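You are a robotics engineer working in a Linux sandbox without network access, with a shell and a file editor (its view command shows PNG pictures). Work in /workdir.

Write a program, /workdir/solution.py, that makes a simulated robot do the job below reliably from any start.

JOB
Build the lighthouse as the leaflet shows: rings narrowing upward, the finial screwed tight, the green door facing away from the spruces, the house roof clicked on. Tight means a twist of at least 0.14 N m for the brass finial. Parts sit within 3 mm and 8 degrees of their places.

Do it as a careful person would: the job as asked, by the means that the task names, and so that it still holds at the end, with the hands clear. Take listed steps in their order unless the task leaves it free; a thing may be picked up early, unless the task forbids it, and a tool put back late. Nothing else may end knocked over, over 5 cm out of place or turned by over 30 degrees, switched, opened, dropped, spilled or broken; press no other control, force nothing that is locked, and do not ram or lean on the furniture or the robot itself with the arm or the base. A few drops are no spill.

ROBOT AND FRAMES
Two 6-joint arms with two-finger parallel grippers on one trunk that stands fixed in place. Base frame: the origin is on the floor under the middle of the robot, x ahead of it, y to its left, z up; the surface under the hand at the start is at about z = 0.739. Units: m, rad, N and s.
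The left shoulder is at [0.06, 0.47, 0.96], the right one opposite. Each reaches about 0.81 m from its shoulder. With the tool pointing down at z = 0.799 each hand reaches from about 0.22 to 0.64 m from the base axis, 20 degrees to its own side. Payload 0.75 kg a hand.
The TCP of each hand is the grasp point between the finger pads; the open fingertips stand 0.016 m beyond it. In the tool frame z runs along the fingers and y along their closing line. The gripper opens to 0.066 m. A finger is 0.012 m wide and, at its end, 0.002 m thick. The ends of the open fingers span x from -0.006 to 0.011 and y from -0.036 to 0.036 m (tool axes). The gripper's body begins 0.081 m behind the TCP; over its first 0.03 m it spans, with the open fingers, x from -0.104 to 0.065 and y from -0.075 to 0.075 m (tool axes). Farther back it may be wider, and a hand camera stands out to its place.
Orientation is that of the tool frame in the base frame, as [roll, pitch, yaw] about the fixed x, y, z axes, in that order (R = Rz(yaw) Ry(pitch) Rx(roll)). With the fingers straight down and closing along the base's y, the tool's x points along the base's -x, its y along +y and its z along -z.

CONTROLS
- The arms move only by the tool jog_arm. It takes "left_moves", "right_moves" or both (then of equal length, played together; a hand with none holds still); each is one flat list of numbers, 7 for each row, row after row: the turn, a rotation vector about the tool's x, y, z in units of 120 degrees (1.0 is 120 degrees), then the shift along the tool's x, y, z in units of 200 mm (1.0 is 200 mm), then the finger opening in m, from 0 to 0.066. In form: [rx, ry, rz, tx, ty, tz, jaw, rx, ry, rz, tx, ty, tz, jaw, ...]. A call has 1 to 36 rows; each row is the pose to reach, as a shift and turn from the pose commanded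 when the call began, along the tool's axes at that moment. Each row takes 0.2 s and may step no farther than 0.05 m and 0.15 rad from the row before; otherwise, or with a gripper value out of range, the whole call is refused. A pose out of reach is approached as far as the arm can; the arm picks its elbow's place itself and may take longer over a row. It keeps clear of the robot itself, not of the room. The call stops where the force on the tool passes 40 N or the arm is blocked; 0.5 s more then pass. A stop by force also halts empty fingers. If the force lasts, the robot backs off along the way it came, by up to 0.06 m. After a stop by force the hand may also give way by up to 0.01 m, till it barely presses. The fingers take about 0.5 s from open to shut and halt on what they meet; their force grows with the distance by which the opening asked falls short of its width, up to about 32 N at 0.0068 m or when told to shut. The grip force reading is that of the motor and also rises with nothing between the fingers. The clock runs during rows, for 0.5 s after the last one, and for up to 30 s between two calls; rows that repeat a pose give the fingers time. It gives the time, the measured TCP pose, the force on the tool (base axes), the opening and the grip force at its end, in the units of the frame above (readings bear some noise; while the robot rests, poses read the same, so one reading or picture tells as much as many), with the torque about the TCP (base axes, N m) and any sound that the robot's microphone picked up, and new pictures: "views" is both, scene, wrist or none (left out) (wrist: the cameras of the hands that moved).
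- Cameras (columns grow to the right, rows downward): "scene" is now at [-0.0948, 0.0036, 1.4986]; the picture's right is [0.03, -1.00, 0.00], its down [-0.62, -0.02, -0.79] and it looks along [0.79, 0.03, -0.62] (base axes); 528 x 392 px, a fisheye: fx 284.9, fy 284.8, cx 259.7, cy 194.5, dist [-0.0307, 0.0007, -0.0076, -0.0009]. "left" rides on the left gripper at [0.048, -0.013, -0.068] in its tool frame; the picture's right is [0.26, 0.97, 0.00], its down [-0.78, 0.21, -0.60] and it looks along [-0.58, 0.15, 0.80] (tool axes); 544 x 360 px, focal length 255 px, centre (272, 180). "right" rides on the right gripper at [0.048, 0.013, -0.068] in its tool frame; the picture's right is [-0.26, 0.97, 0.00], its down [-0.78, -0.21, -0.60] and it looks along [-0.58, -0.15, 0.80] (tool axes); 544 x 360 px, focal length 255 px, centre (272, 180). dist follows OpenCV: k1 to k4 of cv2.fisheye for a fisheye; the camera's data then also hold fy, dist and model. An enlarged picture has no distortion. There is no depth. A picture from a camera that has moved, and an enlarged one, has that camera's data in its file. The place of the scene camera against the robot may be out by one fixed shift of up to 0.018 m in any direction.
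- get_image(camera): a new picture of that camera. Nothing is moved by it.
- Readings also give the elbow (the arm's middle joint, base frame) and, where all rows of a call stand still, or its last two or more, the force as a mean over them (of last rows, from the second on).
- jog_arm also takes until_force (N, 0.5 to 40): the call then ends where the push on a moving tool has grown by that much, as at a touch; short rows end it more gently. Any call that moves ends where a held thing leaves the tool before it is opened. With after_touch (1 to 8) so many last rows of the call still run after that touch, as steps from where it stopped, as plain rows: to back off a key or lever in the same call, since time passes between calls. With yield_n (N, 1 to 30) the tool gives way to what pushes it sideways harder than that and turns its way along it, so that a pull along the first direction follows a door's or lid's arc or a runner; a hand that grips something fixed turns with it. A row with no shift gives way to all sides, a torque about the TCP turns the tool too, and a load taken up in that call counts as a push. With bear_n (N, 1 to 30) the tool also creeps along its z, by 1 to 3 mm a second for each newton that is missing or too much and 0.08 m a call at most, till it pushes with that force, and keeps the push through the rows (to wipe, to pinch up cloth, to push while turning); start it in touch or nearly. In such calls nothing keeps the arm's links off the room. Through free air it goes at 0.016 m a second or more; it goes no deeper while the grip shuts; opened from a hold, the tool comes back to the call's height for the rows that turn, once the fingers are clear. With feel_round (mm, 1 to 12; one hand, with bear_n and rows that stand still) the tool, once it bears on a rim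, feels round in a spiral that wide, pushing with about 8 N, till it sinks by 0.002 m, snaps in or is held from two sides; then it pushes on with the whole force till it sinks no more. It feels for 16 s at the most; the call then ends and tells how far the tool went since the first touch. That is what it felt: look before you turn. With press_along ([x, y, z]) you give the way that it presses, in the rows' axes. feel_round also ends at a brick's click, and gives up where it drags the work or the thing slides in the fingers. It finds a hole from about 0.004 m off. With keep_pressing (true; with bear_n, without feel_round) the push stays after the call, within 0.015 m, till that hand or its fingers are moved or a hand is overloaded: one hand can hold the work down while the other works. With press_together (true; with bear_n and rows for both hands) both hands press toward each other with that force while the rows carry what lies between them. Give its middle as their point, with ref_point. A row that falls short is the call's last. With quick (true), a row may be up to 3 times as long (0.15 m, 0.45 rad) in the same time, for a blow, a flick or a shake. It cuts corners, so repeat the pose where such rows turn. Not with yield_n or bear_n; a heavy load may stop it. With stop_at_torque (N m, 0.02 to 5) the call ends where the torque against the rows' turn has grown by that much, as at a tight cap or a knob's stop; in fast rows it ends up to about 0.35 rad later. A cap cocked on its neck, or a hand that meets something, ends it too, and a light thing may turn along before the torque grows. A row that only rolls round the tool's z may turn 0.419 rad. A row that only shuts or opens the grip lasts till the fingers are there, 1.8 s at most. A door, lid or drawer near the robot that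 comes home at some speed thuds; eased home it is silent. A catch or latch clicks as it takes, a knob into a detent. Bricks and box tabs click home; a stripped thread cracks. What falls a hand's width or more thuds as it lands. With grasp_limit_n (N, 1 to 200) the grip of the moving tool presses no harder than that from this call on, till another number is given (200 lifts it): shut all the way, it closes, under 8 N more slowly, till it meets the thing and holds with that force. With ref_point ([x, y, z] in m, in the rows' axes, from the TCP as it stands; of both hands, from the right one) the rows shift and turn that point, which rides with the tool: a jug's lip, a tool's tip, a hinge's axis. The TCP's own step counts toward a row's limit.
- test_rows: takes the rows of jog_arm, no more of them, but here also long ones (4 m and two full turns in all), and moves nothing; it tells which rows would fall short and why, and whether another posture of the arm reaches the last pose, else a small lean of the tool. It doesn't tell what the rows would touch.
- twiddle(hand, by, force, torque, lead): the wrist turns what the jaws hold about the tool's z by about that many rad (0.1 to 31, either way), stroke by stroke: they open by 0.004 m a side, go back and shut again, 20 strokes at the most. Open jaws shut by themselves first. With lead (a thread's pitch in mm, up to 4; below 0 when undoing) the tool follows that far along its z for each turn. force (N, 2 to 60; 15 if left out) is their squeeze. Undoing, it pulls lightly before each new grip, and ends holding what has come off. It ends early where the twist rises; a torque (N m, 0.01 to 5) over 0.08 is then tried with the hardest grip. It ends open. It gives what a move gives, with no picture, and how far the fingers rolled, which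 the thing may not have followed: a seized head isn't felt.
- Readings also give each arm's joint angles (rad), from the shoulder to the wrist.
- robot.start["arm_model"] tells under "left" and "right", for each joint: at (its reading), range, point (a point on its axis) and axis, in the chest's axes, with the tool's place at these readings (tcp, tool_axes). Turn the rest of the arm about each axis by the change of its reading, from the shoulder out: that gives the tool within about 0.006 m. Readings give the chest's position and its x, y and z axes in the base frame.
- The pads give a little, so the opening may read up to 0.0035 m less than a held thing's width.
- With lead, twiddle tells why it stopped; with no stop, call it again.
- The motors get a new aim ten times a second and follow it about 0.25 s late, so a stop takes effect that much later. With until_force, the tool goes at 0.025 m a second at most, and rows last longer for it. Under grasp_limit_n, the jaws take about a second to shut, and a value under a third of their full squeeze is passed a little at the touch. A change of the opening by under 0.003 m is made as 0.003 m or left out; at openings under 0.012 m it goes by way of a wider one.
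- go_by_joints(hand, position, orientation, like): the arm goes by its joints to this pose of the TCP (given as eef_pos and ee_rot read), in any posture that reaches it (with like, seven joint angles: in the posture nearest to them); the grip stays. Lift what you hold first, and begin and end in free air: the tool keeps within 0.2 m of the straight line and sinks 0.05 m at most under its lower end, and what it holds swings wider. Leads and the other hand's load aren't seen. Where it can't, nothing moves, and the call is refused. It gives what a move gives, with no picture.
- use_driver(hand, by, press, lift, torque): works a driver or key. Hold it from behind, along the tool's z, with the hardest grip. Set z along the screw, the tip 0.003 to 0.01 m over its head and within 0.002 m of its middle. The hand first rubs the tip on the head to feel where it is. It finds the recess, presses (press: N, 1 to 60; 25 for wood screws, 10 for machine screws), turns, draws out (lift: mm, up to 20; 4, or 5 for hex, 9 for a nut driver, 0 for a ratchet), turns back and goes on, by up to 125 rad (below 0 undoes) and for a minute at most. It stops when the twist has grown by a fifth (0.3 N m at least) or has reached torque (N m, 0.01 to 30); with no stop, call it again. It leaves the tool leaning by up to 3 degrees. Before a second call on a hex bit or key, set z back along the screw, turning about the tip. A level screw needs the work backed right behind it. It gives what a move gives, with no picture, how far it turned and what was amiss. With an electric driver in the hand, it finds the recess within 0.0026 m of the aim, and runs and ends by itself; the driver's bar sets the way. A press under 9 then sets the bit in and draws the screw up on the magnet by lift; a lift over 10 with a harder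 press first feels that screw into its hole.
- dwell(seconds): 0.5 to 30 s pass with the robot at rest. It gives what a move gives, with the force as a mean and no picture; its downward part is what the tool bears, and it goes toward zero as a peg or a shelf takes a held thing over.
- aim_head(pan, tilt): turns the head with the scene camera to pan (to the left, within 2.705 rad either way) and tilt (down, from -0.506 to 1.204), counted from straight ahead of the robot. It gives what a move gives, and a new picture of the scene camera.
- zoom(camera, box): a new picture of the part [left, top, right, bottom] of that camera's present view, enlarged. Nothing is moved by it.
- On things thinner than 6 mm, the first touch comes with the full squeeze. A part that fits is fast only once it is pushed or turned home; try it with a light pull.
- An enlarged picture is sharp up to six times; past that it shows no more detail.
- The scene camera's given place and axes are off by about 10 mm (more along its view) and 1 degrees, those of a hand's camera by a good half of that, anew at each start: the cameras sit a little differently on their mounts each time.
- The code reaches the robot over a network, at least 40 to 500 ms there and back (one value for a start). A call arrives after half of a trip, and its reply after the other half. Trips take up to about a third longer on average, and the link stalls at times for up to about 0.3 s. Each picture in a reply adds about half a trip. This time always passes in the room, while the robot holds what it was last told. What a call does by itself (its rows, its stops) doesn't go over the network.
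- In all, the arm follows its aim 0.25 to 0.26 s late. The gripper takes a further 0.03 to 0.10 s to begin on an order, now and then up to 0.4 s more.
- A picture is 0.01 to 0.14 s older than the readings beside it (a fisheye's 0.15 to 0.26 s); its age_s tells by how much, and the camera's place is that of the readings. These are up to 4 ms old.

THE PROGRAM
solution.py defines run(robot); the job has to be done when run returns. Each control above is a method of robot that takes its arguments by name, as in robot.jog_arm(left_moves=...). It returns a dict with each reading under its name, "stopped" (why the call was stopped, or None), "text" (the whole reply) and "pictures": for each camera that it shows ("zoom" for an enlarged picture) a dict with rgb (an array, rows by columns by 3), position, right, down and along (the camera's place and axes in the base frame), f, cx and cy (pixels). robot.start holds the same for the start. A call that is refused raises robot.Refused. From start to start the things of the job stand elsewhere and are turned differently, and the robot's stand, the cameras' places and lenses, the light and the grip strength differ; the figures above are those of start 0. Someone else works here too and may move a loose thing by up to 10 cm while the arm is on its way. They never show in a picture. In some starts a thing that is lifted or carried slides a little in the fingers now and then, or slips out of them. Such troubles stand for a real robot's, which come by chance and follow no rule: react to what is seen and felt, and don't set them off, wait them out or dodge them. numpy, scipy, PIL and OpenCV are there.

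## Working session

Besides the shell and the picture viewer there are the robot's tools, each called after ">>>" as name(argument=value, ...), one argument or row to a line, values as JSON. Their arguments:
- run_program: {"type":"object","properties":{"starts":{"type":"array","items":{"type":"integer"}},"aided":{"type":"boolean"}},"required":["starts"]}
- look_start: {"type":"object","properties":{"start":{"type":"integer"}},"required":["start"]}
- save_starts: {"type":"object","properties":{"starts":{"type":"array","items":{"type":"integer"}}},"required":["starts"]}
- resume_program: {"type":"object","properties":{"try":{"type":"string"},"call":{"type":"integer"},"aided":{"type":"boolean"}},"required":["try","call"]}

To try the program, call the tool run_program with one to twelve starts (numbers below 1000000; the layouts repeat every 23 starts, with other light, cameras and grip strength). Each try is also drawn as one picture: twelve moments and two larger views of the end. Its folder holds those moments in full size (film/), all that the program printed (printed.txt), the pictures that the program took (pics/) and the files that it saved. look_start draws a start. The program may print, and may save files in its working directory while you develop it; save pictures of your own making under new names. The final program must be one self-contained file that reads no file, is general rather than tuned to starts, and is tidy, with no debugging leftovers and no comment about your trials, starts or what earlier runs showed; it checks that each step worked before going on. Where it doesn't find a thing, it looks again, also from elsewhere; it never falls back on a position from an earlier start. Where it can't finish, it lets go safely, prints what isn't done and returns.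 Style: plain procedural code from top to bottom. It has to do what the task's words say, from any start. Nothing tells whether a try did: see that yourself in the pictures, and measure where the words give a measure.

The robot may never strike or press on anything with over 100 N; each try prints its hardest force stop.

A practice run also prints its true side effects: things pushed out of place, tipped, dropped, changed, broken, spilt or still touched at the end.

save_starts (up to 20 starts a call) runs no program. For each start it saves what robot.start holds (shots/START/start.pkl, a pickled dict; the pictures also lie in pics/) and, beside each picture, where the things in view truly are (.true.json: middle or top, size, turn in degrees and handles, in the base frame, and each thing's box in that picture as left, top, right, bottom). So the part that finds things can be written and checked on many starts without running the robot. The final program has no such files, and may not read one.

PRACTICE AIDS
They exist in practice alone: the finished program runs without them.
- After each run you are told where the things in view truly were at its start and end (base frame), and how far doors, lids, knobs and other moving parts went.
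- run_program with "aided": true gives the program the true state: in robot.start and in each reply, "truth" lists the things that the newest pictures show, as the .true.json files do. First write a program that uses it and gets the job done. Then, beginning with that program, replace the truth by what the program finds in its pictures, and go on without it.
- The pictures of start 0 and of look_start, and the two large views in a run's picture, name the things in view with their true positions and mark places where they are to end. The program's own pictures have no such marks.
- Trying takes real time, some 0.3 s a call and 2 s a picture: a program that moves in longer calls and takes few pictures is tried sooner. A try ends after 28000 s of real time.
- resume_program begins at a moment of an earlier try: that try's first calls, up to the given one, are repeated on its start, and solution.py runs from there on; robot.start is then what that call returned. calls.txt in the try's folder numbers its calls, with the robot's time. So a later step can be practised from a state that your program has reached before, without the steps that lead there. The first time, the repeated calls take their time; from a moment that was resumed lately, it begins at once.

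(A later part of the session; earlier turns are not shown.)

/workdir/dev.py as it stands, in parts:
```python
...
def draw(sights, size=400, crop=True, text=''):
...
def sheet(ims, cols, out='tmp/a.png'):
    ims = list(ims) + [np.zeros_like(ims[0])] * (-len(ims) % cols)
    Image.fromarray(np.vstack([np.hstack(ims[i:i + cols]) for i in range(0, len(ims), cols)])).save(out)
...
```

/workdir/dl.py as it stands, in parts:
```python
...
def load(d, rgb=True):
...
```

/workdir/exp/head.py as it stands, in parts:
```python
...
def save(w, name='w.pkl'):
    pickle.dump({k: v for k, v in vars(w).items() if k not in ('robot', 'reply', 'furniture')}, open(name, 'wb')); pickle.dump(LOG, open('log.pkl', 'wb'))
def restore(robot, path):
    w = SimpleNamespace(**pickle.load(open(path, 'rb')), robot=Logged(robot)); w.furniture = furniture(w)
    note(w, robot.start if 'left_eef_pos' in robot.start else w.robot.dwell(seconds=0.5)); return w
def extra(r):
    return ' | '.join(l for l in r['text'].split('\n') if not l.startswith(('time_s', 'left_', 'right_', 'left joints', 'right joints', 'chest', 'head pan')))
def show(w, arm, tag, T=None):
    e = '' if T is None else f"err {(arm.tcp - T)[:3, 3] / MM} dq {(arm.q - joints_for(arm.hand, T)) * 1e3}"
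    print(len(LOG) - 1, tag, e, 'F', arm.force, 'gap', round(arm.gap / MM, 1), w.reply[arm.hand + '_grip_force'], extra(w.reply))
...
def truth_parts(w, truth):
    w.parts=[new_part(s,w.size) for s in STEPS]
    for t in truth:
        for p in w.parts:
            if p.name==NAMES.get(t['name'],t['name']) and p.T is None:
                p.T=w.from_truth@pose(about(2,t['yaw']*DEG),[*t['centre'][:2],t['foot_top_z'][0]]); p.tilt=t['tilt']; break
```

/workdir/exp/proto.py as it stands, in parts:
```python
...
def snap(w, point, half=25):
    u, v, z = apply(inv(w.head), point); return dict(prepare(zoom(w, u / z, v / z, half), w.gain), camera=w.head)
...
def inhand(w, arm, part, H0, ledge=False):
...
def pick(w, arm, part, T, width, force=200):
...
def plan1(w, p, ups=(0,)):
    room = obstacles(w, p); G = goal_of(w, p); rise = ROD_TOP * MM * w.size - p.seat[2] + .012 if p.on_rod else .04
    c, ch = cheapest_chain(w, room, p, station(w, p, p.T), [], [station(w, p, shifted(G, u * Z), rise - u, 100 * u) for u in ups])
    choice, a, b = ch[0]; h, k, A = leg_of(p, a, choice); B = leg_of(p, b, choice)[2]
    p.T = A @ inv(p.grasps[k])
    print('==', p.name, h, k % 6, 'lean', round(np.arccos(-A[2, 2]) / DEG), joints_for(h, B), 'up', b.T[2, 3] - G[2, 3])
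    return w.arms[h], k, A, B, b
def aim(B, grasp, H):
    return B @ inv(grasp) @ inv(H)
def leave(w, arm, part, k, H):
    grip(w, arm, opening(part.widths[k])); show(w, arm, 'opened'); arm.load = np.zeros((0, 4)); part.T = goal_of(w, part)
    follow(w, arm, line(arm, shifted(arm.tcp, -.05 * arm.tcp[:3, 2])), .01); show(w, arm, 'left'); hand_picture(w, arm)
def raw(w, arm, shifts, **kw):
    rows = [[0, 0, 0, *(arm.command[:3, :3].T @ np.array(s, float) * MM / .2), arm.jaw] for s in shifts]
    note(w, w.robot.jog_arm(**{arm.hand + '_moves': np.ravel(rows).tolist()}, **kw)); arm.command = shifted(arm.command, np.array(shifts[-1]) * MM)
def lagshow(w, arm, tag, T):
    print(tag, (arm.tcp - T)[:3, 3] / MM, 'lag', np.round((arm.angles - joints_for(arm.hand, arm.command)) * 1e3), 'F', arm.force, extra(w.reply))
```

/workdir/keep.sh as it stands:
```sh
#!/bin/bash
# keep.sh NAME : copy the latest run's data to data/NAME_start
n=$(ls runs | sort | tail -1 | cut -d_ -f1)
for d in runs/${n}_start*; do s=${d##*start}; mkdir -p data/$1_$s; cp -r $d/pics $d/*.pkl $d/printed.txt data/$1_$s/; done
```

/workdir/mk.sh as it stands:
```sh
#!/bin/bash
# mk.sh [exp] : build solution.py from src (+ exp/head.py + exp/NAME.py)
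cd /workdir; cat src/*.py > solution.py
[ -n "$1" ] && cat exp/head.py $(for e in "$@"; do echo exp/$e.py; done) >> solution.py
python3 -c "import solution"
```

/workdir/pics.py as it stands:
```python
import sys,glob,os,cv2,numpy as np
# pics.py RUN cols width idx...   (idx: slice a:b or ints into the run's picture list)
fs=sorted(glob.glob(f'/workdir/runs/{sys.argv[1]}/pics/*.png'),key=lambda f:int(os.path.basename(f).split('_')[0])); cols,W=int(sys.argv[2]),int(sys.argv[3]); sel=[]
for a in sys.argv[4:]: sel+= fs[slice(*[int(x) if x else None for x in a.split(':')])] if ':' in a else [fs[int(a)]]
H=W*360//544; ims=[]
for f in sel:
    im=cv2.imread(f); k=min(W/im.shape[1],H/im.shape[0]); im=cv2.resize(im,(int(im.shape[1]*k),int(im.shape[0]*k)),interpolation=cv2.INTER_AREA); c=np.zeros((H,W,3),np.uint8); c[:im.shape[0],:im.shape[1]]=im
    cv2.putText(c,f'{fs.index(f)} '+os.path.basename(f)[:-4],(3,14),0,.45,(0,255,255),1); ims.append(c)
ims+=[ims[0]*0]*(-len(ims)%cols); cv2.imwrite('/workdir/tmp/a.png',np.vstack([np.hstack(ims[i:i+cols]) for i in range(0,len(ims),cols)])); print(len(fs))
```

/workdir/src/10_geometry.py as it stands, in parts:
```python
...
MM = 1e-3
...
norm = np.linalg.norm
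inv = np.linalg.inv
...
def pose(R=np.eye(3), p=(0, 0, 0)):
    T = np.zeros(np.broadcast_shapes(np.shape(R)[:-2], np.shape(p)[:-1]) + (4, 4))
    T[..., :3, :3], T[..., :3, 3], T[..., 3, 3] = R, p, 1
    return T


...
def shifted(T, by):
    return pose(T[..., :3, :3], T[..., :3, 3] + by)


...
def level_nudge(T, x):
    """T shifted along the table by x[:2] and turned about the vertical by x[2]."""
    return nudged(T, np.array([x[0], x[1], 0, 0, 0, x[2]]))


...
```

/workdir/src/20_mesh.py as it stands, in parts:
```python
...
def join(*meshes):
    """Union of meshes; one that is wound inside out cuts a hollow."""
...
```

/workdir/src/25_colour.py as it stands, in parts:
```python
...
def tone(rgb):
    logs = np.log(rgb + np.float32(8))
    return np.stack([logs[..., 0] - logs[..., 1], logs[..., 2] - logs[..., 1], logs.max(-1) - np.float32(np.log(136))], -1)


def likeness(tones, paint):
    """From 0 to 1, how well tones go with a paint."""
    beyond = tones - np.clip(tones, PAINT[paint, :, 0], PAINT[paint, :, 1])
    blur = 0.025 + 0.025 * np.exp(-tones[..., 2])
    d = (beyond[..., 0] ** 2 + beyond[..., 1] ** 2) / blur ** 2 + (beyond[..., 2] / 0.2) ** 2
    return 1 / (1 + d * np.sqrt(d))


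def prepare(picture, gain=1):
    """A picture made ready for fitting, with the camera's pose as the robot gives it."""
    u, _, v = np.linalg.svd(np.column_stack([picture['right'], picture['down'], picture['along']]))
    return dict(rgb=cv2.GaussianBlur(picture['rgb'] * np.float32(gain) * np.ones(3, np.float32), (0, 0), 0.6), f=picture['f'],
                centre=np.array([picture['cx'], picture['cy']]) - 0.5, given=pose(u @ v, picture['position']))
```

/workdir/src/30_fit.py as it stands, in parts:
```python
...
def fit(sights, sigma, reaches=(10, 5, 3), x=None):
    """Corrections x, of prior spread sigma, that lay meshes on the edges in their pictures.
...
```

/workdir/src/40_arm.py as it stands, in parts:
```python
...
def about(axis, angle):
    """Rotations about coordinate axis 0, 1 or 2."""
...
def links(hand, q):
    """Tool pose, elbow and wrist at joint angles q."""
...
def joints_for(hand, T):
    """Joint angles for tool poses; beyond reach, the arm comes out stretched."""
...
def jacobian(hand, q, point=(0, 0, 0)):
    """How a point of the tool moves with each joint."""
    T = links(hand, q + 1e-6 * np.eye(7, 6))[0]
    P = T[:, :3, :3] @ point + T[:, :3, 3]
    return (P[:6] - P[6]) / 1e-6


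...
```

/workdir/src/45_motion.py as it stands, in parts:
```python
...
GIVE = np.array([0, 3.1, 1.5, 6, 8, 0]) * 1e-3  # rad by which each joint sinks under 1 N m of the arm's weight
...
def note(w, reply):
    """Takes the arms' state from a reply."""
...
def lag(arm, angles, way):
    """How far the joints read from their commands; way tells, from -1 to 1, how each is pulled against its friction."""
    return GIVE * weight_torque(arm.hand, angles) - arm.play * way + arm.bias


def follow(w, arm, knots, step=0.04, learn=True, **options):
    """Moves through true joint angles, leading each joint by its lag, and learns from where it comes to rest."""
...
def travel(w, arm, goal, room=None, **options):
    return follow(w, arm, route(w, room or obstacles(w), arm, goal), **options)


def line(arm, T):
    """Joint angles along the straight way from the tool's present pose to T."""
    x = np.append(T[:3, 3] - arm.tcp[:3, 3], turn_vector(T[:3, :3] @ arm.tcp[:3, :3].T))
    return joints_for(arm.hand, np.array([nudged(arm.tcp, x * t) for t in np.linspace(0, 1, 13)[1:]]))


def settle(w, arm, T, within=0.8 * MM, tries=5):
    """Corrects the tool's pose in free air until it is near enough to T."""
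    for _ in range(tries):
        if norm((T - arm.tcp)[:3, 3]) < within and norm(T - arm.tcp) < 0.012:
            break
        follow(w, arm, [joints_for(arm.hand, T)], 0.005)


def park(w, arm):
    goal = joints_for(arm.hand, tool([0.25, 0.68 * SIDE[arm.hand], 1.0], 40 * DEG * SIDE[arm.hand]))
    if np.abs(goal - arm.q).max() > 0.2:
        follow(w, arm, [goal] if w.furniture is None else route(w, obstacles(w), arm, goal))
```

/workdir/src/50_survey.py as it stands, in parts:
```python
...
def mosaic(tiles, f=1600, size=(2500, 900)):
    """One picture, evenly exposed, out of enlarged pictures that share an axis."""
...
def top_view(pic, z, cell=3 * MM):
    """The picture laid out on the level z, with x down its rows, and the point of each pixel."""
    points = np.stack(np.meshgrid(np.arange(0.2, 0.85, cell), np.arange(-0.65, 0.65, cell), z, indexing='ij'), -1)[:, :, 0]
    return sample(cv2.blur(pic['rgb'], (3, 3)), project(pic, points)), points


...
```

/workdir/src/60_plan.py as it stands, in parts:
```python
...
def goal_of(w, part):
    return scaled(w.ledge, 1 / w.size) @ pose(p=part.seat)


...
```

```bash
cd /workdir
cat > tmp/s1.py <<'E'
exec(open('dev.py').read()); exec(open('exp/head.py').read())
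d=pickle.load(open('tmp/w1.pkl','rb')); w=SimpleNamespace(**d); L=load('data/e6_1')
pic=dict(prepare(mosaic([r['pictures']['zoom'] for n,kw,r,dt in L if n=='zoom']),w.gain),camera=w.head); truth_parts(w,w.truth0); P={p.name:p for p in w.parts}
view,pts=top_view(pic,w.table+.02,.001); d['extra']={}; ims=[]
for name,paint,near,z in (('roof',RED,w.mats[1][:3,3],18*MM*w.size),('finial',BRASS,[.40,-.26,.75],0)):
    m=(likeness(tone(view),paint)>.7)&(norm(pts-near,axis=-1)<(.07 if name=='roof' else .03)); c=pts[m].mean(0); best=None
    for dx in (-.008,0,.008):
        T=pose(about(2,np.arctan2(w.mats[1][1,0],w.mats[1][0,0])+np.pi/2),[c[0]+dx,c[1],w.table+z])
        s=dict(pic=pic,mesh=P[name].mesh,place=lambda x:inv(w.head)@level_nudge(T,x)); x,_=fit([s],[.01,.01,.1],(16,10,6,3))
        if best is None or s['support']>best[0]['support']: best=s,level_nudge(T,x)
    print(best[0]['support'],best[1][:3,3]*1e3,(inv(w.mats[1])@best[1])[:3,3]*1e3); d['extra'][name]=best[1]; ims.append(draw([best[0]]))
pickle.dump(d,open('tmp/w1.pkl','wb')); sheet(ims,2)
E
python3 tmp/s1.py
cat >> exp/proto.py <<'E'
def press(w, arm, force, n=3, **kw):
    before = arm.tcp
    note(w, w.robot.jog_arm(**{arm.hand + '_moves': [0., 0, 0, 0, 0, 0, arm.jaw] * n}, bear_n=force, press_along=(-arm.command[2, :3]).tolist(), **kw))
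    arm.way = np.clip((joints_for(arm.hand, shifted(arm.tcp, -.01 * Z)) - arm.q) / .005, -1, 1)
    arm.command = links(arm.hand, arm.angles - lag(arm, arm.angles, arm.way) - GIVE * (jacobian(arm.hand, arm.q) @ (arm.force - 1.7 * Z)))[0]
def repark(w, arm):
    park(w, arm); T = arm.command
    from scipy.spatial.transform import Rotation as Rot
    lagshow(w, arm, 'parked', T)
    note(w, w.robot.go_by_joints(hand=arm.hand, position=T[:3, 3].tolist(), orientation=Rot.from_matrix(T[:3, :3]).as_euler('xyz').tolist(), like=list(w.reply[arm.hand + '_joint angles']))); lagshow(w, arm, 'byjoints', T)
    raw(w, arm, [[0, 0, 0]]); lagshow(w, arm, 'still', T)
E
cat > exp/e9.py <<'E'
def run(robot):
    w = restore(robot, '/workdir/tmp/w1.pkl'); truth_parts(w, w.truth0)
    for p in w.parts: p.T = w.extra.get(p.name, p.T)
    P = {p.name: p for p in w.parts if p.T is not None}
    for name in ('spruce', 'house', 'roof', 'chimney'):
        p = P[name]; arm, k, A, B, b = plan1(w, p); depth = dict(spruce=12, house=5, roof=8, chimney=18)[name] * MM
        H = pick(w, arm, p, A, p.widths[k])
        T = shifted(aim(B, p.grasps[k], H), (depth + .025) * Z); travel(w, arm, joints_for(arm.hand, T))
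        H = inhand(w, arm, p, H, True); G = aim(B, p.grasps[k], H)
        T = shifted(G, (depth + .012) * Z); follow(w, arm, line(arm, T), .004); show(w, arm, 'tip', T)
        T = shifted(G, (depth + .003) * Z); follow(w, arm, line(arm, T), .004); show(w, arm, 'tip', T)
        press(w, arm, 25 if name == 'roof' else 10, feel_round=4); show(w, arm, 'felt', G)
        inhand(w, arm, p, H, True)
        leave(w, arm, p, k, H); repark(w, arm); arm.bias *= 0; snap(w, goal_of(w, p)[:3, 3])
    note(w, w.robot.dwell(seconds=.5)); save(w)
E
./mk.sh proto e9
```

```text
0.8999509749884379 [ 565.  -301.5  752.6] [25.7 -0.3 18.1]
0.7059126571658063 [ 433.3 -278.9  735.4] [-111.8   32.     0. ]
```

>>> resume_program(
  try="008_start1",
  call=71,
  aided=true,
)

```text
start 1: the program ran to its end; ended at 457 s after 107 calls; force stops 0; side effects: none; picture: runs/012_start1/film.png
truly, at the start (base frame, m): granite ledge middle [0.47, -0.033, 0.844], turned -170.0 degrees; tower plinth middle [0.463, 0.292, 0.759], turned 22.0 degrees; large red ring middle [0.561, 0.297, 0.763], turned 175.0 degrees; large white ring middle [0.4, 0.394, 0.763], turned 41.0 degrees; medium red ring middle [0.613, 0.159, 0.755], turned 167.0 degrees; medium white ring middle [0.379, 0.287, 0.756], turned -101.0 degrees; small red ring middle [0.567, 0.428, 0.755], turned 16.0 degrees; small white ring middle [0.501, 0.182, 0.763], turned -150.0 degrees; railed gallery middle [0.51, 0.372, 0.763], turned -87.0 degrees; amber lens middle [0.368, -0.304, 0.747], turned 19.0 degrees; lantern window middle [0.376, -0.356, 0.749], turned -31.0 degrees; lantern dome middle [0.632, 0.264, 0.763], turned -148.0 degrees; keeper house middle [0.556, -0.192, 0.77], turned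 -79.0 degrees; brick chimney middle [0.399, -0.404, 0.752], turned -21.0 degrees; oil shed middle [0.678, -0.26, 0.754], turned -21.0 degrees; toy spruce middle [0.63, -0.159, 0.771], turned -32.0 degrees
truly, at the end (base frame, m): granite ledge middle [0.469, -0.034, 0.844], turned -170.0 degrees; tower plinth middle [0.463, 0.292, 0.759], turned 22.0 degrees; large red ring middle [0.561, 0.297, 0.763], turned 175.0 degrees; large white ring middle [0.4, 0.394, 0.763], turned 41.0 degrees; medium red ring middle [0.613, 0.159, 0.755], turned 167.0 degrees; medium white ring middle [0.379, 0.287, 0.756], turned -101.0 degrees; small red ring middle [0.567, 0.428, 0.755], turned 16.0 degrees; small white ring middle [0.501, 0.182, 0.763], turned -150.0 degrees; railed gallery middle [0.51, 0.372, 0.763], turned -87.0 degrees; amber lens middle [0.368, -0.304, 0.747], turned 19.0 degrees; lantern window middle [0.376, -0.356, 0.749], turned -31.0 degrees; lantern dome middle [0.632, 0.264, 0.763], turned -148.0 degrees; keeper house middle [0.509, -0.266, 0.772], turned 68.0 degrees; brick chimney middle [0.456, 0.037, 0.763], turned 111.0 degrees; oil shed middle [0.678, -0.26, 0.754], turned -21.0 degrees; toy spruce middle [0.469, -0.091, 0.781], turned -34.0 degrees
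 5.8 2.9] [0.82, 0.62, 0.23]
65 tip err [-1.8 -0.6  0.4] dq [  1.5 -11.1  20.9  -1.1 -13.5   3.4] F [-2.1 -5.4  1.3] gap 43.0 32.3 
66 tip err [-0.2  0.9 -0.9] dq [ 1.   2.9 -2.5  0.4 -1.7 -4. ] F [-3.4 -5.6  1.1] gap 43.0 32.4 
67 felt err [  2.    4.4 -28.7] dq [  0.2  41.6  25.9 -21.7 -99.7  21.8] F [-0.4  0.1  8.3] gap 43.0 32.1 the right tool went since the first touch: [-0.0013, 0.0002, -0.0018]
inhand [  1.2  -0.8  -1.1  -2.  -20.3 -16.9  -0.1   1.9  -1.3   8.4   8.9   0.6] [0.1 0.1 0.1 4.  5.4 2.9] [0.83, 0.79, 0.16]
70 opened  F [-0.4  1.9  4.5] gap 60.0 0.2 
71 left  F [ 5.8  5.2 -0.9] gap 60.0 0.0 
parked [ 6.2 -6.5 -1.1] lag [-28.   6.  -6.  -8.  21. -11.] F [ 2.5 -3.8  0.8] 
byjoints [13.4 -2.9 -1.8] lag [-2.  7. -5. -5. 10.  1.] F [-0.9 -1.7  1.6] 
still [13.6 -2.8 -1.8] lag [-2.  6. -3. -5.  8.  0.] F [ 0.3 -1.2  1.9] 
== chimney right 0 lean 23 [ 1.   0.9  1.  -0.3  1.  -2.2] up 0.0
relook [ 0.2 -1.1 -1.4] 0.95
80 near err [-0.9  0.5 -0.1] dq [ 1.4  2.4 -2.1 -0.3  6.4  0.3] F [1.4 0.4 2.1] gap 27.0 0.1 
81 at err [-0.5  2.   0.2] dq [ 6.4 -0.1 -0.6 -1.7  1.8  0.4] F [0.6 0.4 1.1] gap 27.0 0.0 
86 settled err [-0.4 -0.4  0.3] dq [ 1.2 -0.6  0.1 -4.4  2.2 -4.1] F [-4.6 -0.6  0.7] gap 27.0 0.0 
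87 shut 11.1 err [-0.3 -0.3  0.3] dq [ 2.  -1.4  1.  -5.3  0.2 -3.9] F [-2.9 -0.9  2.2] gap 10.3 32.3 
inhand [-0.3 -0.7  0.8 -6.5  7.  -0.7  0.   0.   0.   0.   0.   0. ] [ 0.3  0.2  0.5 16.1  4.3 11.8] [0.87]
inhand [  0.3   0.3  -0.5 -18.8  -2.7 -15.9   0.3  -0.8   0.1  14.6  -2.5 -10.1] [0.2 0.1 0.3 7.1 4.7 9. ] [0.91, 0.53, 0.42]
94 tip err [ 0.2 -0.6  0.7] dq [ 0.6 -3.4  4.9 -5.7 -2.1  7. ] F [1.4 1.5 1.3] gap 10.3 31.3 
95 tip err [-1.1 -1.3  0.3] dq [ 0.4 -3.   3.7 -0.1  5.6  4.4] F [-0.2  0.4  1.5] gap 10.3 32.2 
96 felt err [  7.    2.9 -16.6] dq [ -6.2  41.  -18.1  -9.8 -39.5  10.6] F [0.7 0.8 8.3] gap 10.3 32.2 the right tool went since the first touch: [0.0075, 0.0016, -0.0067] | stopped in row 3 (right hand): it sank and bears again, or is held from two sides; the commanded pose is now the measured one
inhand [ -2.1  -0.5   1.  -41.1  16.3 -57.5   1.1   0.6   0.8   6.2  -0.   -8.2] [ 0.3  0.1  0.4  9.4 10.4 13. ] [0.21, 0.57, 0.33]
99 opened  F [0.1 0.2 0.4] gap 27.2 0.1 
100 left  F [ 4.5  5.7 -1.1] gap 27.2 0.0 
parked [15.9 -5.2 -9.2] lag [-24.  36.  -9.  27.   4. -35.] F [ 2.7 -2.8  0.4] 
byjoints [14.9 -2.7 -8.5] lag [-4. 27. -2.  3.  6. -5.] F [ 3.3 -3.2  1.4] 
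still [14.8 -2.7 -8.6] lag [-3. 26. -1.  1.  4. -4.] F [ 2.4 -3.   1.3]
```

```bash
cd /workdir && grep -E "==|tip|felt|inhand|shut|relook|opened|left" runs/012_start1/printed.txt | head -25 | sed 's/  */ /g; s/dq \[[^]]*\]//' | cut -c1-260; python3 pics.py 012_start1 4 400 0 2 4 7 8 9 10 12 14 15 18 20
```

```text
== spruce right 5 lean 30 [ 0.9 0.8 1.5 -0.6 0.6 1.1] up 0.0
relook [ 1. -0.1 0. ] 0.8
6 shut 26.6 err [ 1.4 -1.2 0.4]  F [-3.4 -2.2 1.4] gap 25.3 32.3 
inhand [-1.1 -2. 0.6 3.5 10.9 0.8 0. 0. 0. 0. 0. 0. ] [ 0.1 0.1 0.2 10. 6.8 16.2] [0.79]
inhand [ 0. -0. 0. -0.4 1.7 -0.3 -0.1 0.2 0.2 1.3 1.1 -4.6] [ 0.1 0.1 0.1 9.8 6.3 15.9] [0.8, 0.85, 0.12]
12 tip err [2.5 1.5 1.4]  F [-2.6 -3.2 0.9] gap 25.3 31.6 
13 tip err [ 0.4 -2.3 -0.2]  F [0.6 0.5 0.6] gap 25.3 32.2 
14 felt err [ 0.7 -1.3 -3.5]  F [1.1 1.8 9.1] gap 25.3 32.3 the right tool went since the first touch: [0.0007, -0.0005, -0.0035]
inhand [-1.8 -0.1 -3.1 2.7 29.3 5.4 -0. 0.6 0. 1.3 2.2 -3.7] [ 0.1 0.1 0.1 10.4 8. 16.1] [0.66, 0.88, 0.06]
17 opened F [1.4 4. 7.9] gap 42.3 0.1 
18 left F [ 2.8 3.7 -2.4] gap 42.3 0.1 
== house right 1 lean 23 [ 0.9 1. 1. -0.3 0.9 0.9] up 0.0
relook [ 0.3 -0.8 -0.4] 0.83
33 shut 38.1 err [-0.9 -0.5 1. ]  F [-3.1 -1.1 -0.1] gap 37.2 31.8 
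inhand [-0. 0.9 -1. -6.2 -9.2 1.8 0. 0. 0. 0. 0. 0. ] [0.1 0.1 0.1 5.1 2.2 2.8] [0.84]
inhand [ 5.2 -0.6 -6.4 17.4 59.1 -37.6 -0.1 -0.1 -0.1 -0.3 -0.1 -3.9] [ 0.2 0.2 0.3 11.9 12. 6. ] [0.19, 0.8, 0.05]
42 tip err [0.5 0.1 7.3]  F [-3.3 -6.1 0.7] gap 0.0 24.7 
43 tip err [-0. 0.7 3.5]  F [-2.8 -3.7 1.1] gap 0.0 24.9 
44 felt err [ 3. -1.1 -9.3]  F [-0.7 0.4 8.9] gap 0.0 24.5 the right tool went since the first touch: [0.0018, -0.0026, 0.0]
inhand [ -0.6 0. -0.3 3.7 -97.4 -1.8 0. 1.2 0.2 -7.8 -1.7 -9.7] [0.1 0.2 0.4 9.2 5.5 6.9] [0.21, 0.75, 0.08]
47 opened F [-7.3 -5.5 11.4] gap 34.0 0.0 
48 left F [ 3.6 6.3 -2. ] gap 53.7 0.1 
== roof right 3 lean 23 [ 1. 0.9 1. -0.3 0.9 -2.2] up 0.0
relook [ 0.3 -0.7 3. ] 0.67
58 shut 43.8 err [ 0.6 0.7 -0. ]  F [-4.6 -0.9 2.4] gap 43.0 32.3 
32
```

View /workdir/tmp/a.png

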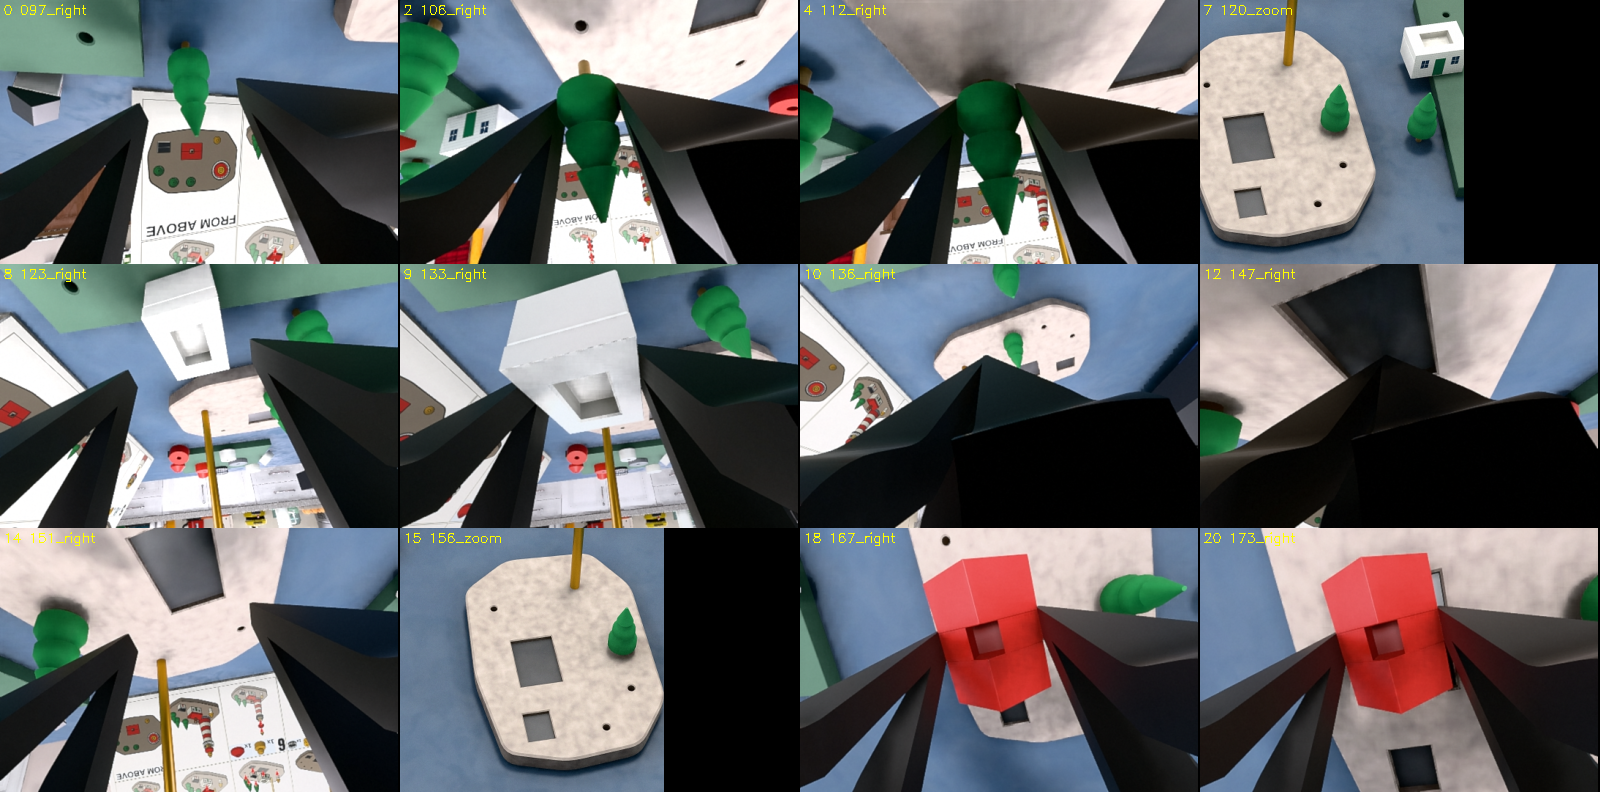

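```bash
cd /workdir && ./keep.sh e9 && cat > lg.py <<'E'
import pickle,sys
L=pickle.load(open(f'/workdir/runs/{sys.argv[1]}/log.pkl','rb')); pt=0
sel=[int(a) for a in sys.argv[2:]]
for i,(n,kw,r,dt) in enumerate(L):
    x=' | '.join(l for l in r['text'].split('\n') if not l.startswith(('time_s','left_','right_','left joints','right joints','chest','head pan','taken','stops so')) and 'times; it has' not in l)
    if (x and not sel) or i in sel: print(i,n,{k:(len(v)//7 if 'moves' in k else v) for k,v in kw.items() if k!='press_along'},round(r.get('time_s',pt)-pt,1),x[:400])
    pt=r.get('time_s',pt)
E
python3 lg.py 012_start1; python3 lg.py 012_start1 14 34 35 36 37 38 39 40; python3 pics.py 012_start1 3 500 9 17 31
```

```text
14 jog_arm {'right_moves': 3, 'bear_n': 10, 'feel_round': 4} 18.5 the right tool went since the first touch: [0.0007, -0.0005, -0.0035]
36 jog_arm {'right_moves': 24} 4.5 heard: thud | stopped in row 6 (right hand): the held thing left the tool; the commanded pose is now the measured one
44 jog_arm {'right_moves': 3, 'bear_n': 10, 'feel_round': 4} 18.7 the right tool went since the first touch: [0.0018, -0.0026, 0.0]
67 jog_arm {'right_moves': 3, 'bear_n': 25, 'feel_round': 4} 19.9 the right tool went since the first touch: [-0.0013, 0.0002, -0.0018]
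96 jog_arm {'right_moves': 3, 'bear_n': 10, 'feel_round': 4} 14.9 the right tool went since the first touch: [0.0075, 0.0016, -0.0067] | stopped in row 3 (right hand): it sank and bears again, or is held from two sides; the commanded pose is now the measured one
14 jog_arm {'right_moves': 3, 'bear_n': 10, 'feel_round': 4} 18.5 the right tool went since the first touch: [0.0007, -0.0005, -0.0035]
34 jog_arm {'right_moves': 6} 1.9 
35 get_image {'camera': 'right'} 0.0 
36 jog_arm {'right_moves': 24} 4.5 heard: thud | stopped in row 6 (right hand): the held thing left the tool; the commanded pose is now the measured one
37 get_image {'camera': 'right'} 0.0 
38 zoom {'camera': 'scene', 'box': [292, 111, 367, 186]} 0.0 
39 jog_arm {'right_moves': 36} 8.5 
40 jog_arm {'right_moves': 36} 7.9 
32
```

```bash
cd /workdir
cat > exp/e10.py <<'E'
def run(robot):
    w = restore(robot, '/workdir/tmp/w1.pkl'); truth_parts(w, w.truth0)
    for p in w.parts: p.T = w.extra.get(p.name, p.T)
    P = {p.name: p for p in w.parts if p.T is not None}
    for name in ('house', 'roof', 'chimney', 'finial'):
        p = P[name]; arm, k, A, B, b = plan1(w, p); depth = dict(spruce=12, house=5, roof=8, chimney=18, finial=10)[name] * MM
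        H = pick(w, arm, p, A, p.widths[k])
        T = shifted(aim(B, p.grasps[k], H), (depth + .025) * Z)
        if not travel(w, arm, joints_for(arm.hand, T)): show(w, arm, 'LOST'); arm.load = np.zeros((0, 4)); repark(w, arm); continue
        H = inhand(w, arm, p, H, True); G = aim(B, p.grasps[k], H)
        T = shifted(G, (depth + .012) * Z); follow(w, arm, line(arm, T), .004)
        T = shifted(G, (depth + .003) * Z); follow(w, arm, line(arm, T), .004); settle(w, arm, T); show(w, arm, 'tip', T)
        press(w, arm, 3, 10); show(w, arm, 'bore', G)
        if (arm.tcp - G)[2, 3] > depth - 2 * MM: press(w, arm, 8, feel_round=4); show(w, arm, 'felt', G)
        if name == 'finial': break
        press(w, arm, 25 if name == 'roof' else 10, 10); show(w, arm, 'push', G)
        inhand(w, arm, p, H, True); press(w, arm, 1, 6); show(w, arm, 'eased', G)
        leave(w, arm, p, k, H); repark(w, arm); arm.bias *= 0; snap(w, goal_of(w, p)[:3, 3])
    inhand(w, arm, p, H, True); w.H = H; w.k = k
    note(w, w.robot.dwell(seconds=.5)); save(w)
E
./mk.sh proto e10
```

```text
(no output)
```

>>> resume_program(
  try="008_start1",
  call=71,
  aided=true,
)

```text
start 1: the program crashed; ended at 386 s after 104 calls; force stops 0; side effects: none; picture: runs/013_start1/film.png
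truly, at the start (base frame, m): granite ledge middle [0.47, -0.033, 0.844], turned -170.0 degrees; tower plinth middle [0.463, 0.292, 0.759], turned 22.0 degrees; large red ring middle [0.561, 0.297, 0.763], turned 175.0 degrees; large white ring middle [0.4, 0.394, 0.763], turned 41.0 degrees; medium red ring middle [0.613, 0.159, 0.755], turned 167.0 degrees; medium white ring middle [0.379, 0.287, 0.756], turned -101.0 degrees; small red ring middle [0.567, 0.428, 0.755], turned 16.0 degrees; small white ring middle [0.501, 0.182, 0.763], turned -150.0 degrees; railed gallery middle [0.51, 0.372, 0.763], turned -87.0 degrees; amber lens middle [0.368, -0.304, 0.747], turned 19.0 degrees; lantern window middle [0.376, -0.356, 0.749], turned -31.0 degrees; lantern dome middle [0.632, 0.264, 0.763], turned -148.0 degrees; keeper house middle [0.556, -0.192, 0.77], turned -79.0 degrees; brick chimney middle [0.399, -0.404, 0.752], turned -21.0 degrees; oil shed middle [0.678, -0.26, 0.754], turned -21.0 degrees; toy spruce middle [0.63, -0.159, 0.771], turned -32.0 degrees
truly, at the end (base frame, m): granite ledge middle [0.47, -0.033, 0.844], turned -170.0 degrees; tower plinth middle [0.463, 0.292, 0.759], turned 22.0 degrees; large red ring middle [0.561, 0.297, 0.763], turned 175.0 degrees; large white ring middle [0.4, 0.394, 0.763], turned 41.0 degrees; medium red ring middle [0.613, 0.159, 0.755], turned 167.0 degrees; medium white ring middle [0.379, 0.287, 0.756], turned -101.0 degrees; small red ring middle [0.567, 0.428, 0.755], turned 16.0 degrees; small white ring middle [0.501, 0.182, 0.763], turned -150.0 degrees; railed gallery middle [0.51, 0.372, 0.763], turned -87.0 degrees; amber lens middle [0.368, -0.304, 0.747], turned 19.0 degrees; lantern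 window middle [0.376, -0.356, 0.749], turned -31.0 degrees; lantern dome middle [0.632, 0.264, 0.763], turned -148.0 degrees; keeper house middle [0.455, -0.006, 0.772], turned -171.0 degrees; brick chimney middle [0.478, -0.085, 0.763], turned -164.0 degrees; oil shed middle [0.678, -0.26, 0.754], turned -21.0 degrees; toy spruce middle [0.63, -0.159, 0.771], turned -32.0 degrees
0.0 0.0 
66 left  F [ 4.   6.4 -0.8] gap 60.0 0.1 
parked [19.5 -4.1 -1.9] lag [ -1.  34. -32.  10.  26. -12.] F [ 2.7 -3.   0.2] 
byjoints [16.  -2.  -8.7] lag [-3. 26. -1.  8.  3. -9.] F [ 3.4 -3.2  1.8] 
still [16.  -2.  -9.1] lag [-2. 26.  0.  6.  1. -8.] F [ 3.4 -2.9  1.1] 
== chimney right 0 lean 23 [ 1.   0.9  1.  -0.3  1.  -2.2] up 0.0
relook [ 0.1 -0.8 -1.7] 0.89
75 near err [-3.  -1.4  0.1] dq [-1.3 -3.6  8.5 -3.7  1.9 -1.7] F [2.  0.2 1.9] gap 27.0 0.0 
76 at err [-1.4 -0.4 -2.1] dq [-1.8  7.4 -1.7  2.   4.  -2.8] F [ 0.5 -0.2  1.7] gap 27.0 0.1 
77 settled err [-0.2 -0.2 -0.5] dq [ 0.6 -0.2  2.  -1.8 -3.6  2.2] F [ 3.1  0.2 -2.1] gap 27.0 0.0 
78 shut 11.1 err [ 0.7  0.1 -0. ] dq [ 0.6 -2.1  2.3 -0.5 -6.6  4. ] F [ 4.   0.3 -0.8] gap 10.3 31.5 
inhand [-0.8  0.1  0.9 -7.2  5.8  2.1  0.   0.   0.   0.   0.   0. ] [ 0.3  0.2  0.5 16.3  4.3 11.8] [0.85]
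inhand [  0.5   0.3  -0.8 -10.1  -2.5 -10.4   0.3  -0.7  -0.1   4.2   2.8  -2.3] [0.2 0.1 0.3 7.4 4.1 9.2] [0.94, 0.59, 0.41]
91 tip err [-0.8 -0.4 -0.7] dq [-0.6 -4.6 11.   3.4 -9.   0.8] F [-0.3  0.3  0.4] gap 10.3 32.0 
92 bore err [ 0.8  0.1 15.7] dq [ -1.1 -28.5   3.    3.3  12.3  -6.7] F [0.6 1.3 4. ] gap 10.3 33.0 
93 push err [ 2.   1.2 15.6] dq [ -1.2 -29.1   6.8  -1.2  -1.   -1.1] F [-1.2 -0.1  9.9] gap 10.3 32.0 
inhand [  0.5  -0.6  -0.8   3.  -20.4  -3.3  -0.3  -0.3   0.    1.8   3.2  -1.5] [0.2 0.1 0.3 8.5 4.2 9.4] [0.94, 0.57, 0.27]
96 eased err [ 1.  -0.7 15.8] dq [ -0.7 -28.8   3.7  -2.2  14.6  -6. ] F [-0.2 -0.1  8.9] gap 10.3 31.5 
97 opened  F [-0.4 -0.3  1.4] gap 27.2 0.0 
98 left  F [ 4.1  6.4 -1.9] gap 27.2 0.0 
parked [17.1 -3.3 -5. ] lag [ -9.  31. -19.  16.  19. -22.] F [ 2.8 -3.   0.2] 
byjoints [15.2 -3.  -8.7] lag [-4. 29. -4.  3.  5. -4.] F [ 3.  -2.2  1. ] 
still [15.2 -3.  -8.8] lag [-4. 29. -4.  3.  5. -4.] F [ 3.  -3.2  1. ] 
Traceback (most recent call last):
  File "solution.py", line 1219, in run
    p = P[name]; arm, k, A, B, b = plan1(w, p); depth = dict(spruce=12, house=5, roof=8, chimney=18, finial=10)[name] * MM
                                   ~~~~~^^^^^^
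  File "solution.py", line 1189, in plan1
    choice, a, b = ch[0]; h, k, A = leg_of(p, a, choice); B = leg_of(p, b, choice)[2]
                   ~~^^^
IndexError: list index out of range
```

```bash
cd /workdir && grep -E "==|tip|felt|inhand|bore|push|eased|LOST|opened" runs/013_start1/printed.txt | head -27 | sed 's/  */ /g; s/dq \[[^]]*\]//' | cut -c1-260; python3 pics.py 013_start1 4 400 2 4 7 9 10 12 15 18 20 23 -4 -2
```

```text
== house right 1 lean 23 [ 0.9 1. 1. -0.3 0.9 0.9] up 0.0
inhand [-0.1 0.1 0.6 -2. -6.1 -2.8 0. 0. 0. 0. 0. 0. ] [0.1 0.1 0.1 5.2 2.2 2.8] [0.85]
inhand [ 0.1 -0.1 0.1 -1.5 -1.5 0.2 -0.3 -0.6 0.5 0.7 1.3 4.5] [0.1 0.1 0.1 4.3 2.2 2.7] [0.8, 0.81, 0.42]
22 tip err [0.5 0.3 1.4]  F [-0.3 -2.2 0.4] gap 37.2 32.1 
23 bore err [3.6 4.6 4.4]  F [-1.8 -2.8 2.6] gap 37.2 32.1 
24 felt err [-3.4 13.7 3.6]  F [0.8 0.8 9.1] gap 37.2 31.9 the right tool went since the first touch: [-0.0073, 0.009, -0.001]
25 push err [-3.3 14.1 3.6]  F [-3.5 -8.8 11.7] gap 37.2 31.9 
inhand [-0.7 0.6 -0.1 0.3 25.6 9.8 -0.4 -0.2 0.7 -1.3 0.9 -0.7] [0.1 0.1 0.1 4.5 2.1 2.7] [0.84, 0.73, 0.31]
28 eased err [-4.6 13.4 3.7]  F [ 1.7 -2. 5.8] gap 37.2 31.7 
29 opened F [ 0.8 -0.4 1.2] gap 54.2 0.0 
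== roof right 3 lean 23 [ 1. 0.9 1. -0.3 0.9 -2.2] up 0.0
inhand [ 0.3 0.5 -0.2 -6.1 3.3 -2.2 0. 0. 0. 0. 0. 0. ] [0.1 0.1 0.1 4.1 7. 3. ] [0.84]
inhand [-0.1 0.3 0.3 19.3 -3.2 7. -0.3 -1.5 0.3 7.4 1.8 -2.1] [0.1 0.1 0.1 4. 6.2 2.8] [0.85, 0.73, 0.25]
58 tip err [-1.2 -0.6 -0.6]  F [-1. -1.7 0.2] gap 43.0 31.7 
59 bore err [0.7 1.5 7.8]  F [-0.7 -1.1 3.8] gap 43.0 32.1 
60 felt err [0.6 2.9 2.9]  F [-0.7 1.1 9.3] gap 43.0 32.3 the right tool went since the first touch: [-0.0003, 0.0019, -0.0053]
61 push err [ 2.9 6.9 -0.3]  F [-3.8 -3.8 18.5] gap 43.0 32.2 heard: snap
inhand [ 1.2 -1.5 -4.6 -9.7 -50.4 5.6 -0.5 -0.3 0.1 2.4 2. -0.7] [0.1 0.1 0.1 3.8 5.6 2.8] [0.84, 0.81, 0.21]
64 eased err [-0.5 3.6 -1.3]  F [ 0.5 0.3 13.6] gap 43.0 32.1 
65 opened F [1.7 1.8 2.2] gap 60.0 0.0 
== chimney right 0 lean 23 [ 1. 0.9 1. -0.3 1. -2.2] up 0.0
inhand [-0.8 0.1 0.9 -7.2 5.8 2.1 0. 0. 0. 0. 0. 0. ] [ 0.3 0.2 0.5 16.3 4.3 11.8] [0.85]
inhand [ 0.5 0.3 -0.8 -10.1 -2.5 -10.4 0.3 -0.7 -0.1 4.2 2.8 -2.3] [0.2 0.1 0.3 7.4 4.1 9.2] [0.94, 0.59, 0.41]
91 tip err [-0.8 -0.4 -0.7]  F [-0.3 0.3 0.4] gap 10.3 32.0 
92 bore err [ 0.8 0.1 15.7]  F [0.6 1.3 4. ] gap 10.3 33.0 
93 push err [ 2. 1.2 15.6]  F [-1.2 -0.1 9.9] gap 10.3 32.0 
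inhand [ 0.5 -0.6 -0.8 3. -20.4 -3.3 -0.3 -0.3 0. 1.8 3.2 -1.5] [0.2 0.1 0.3 8.5 4.2 9.4] [0.94, 0.57, 0.27]
24
```

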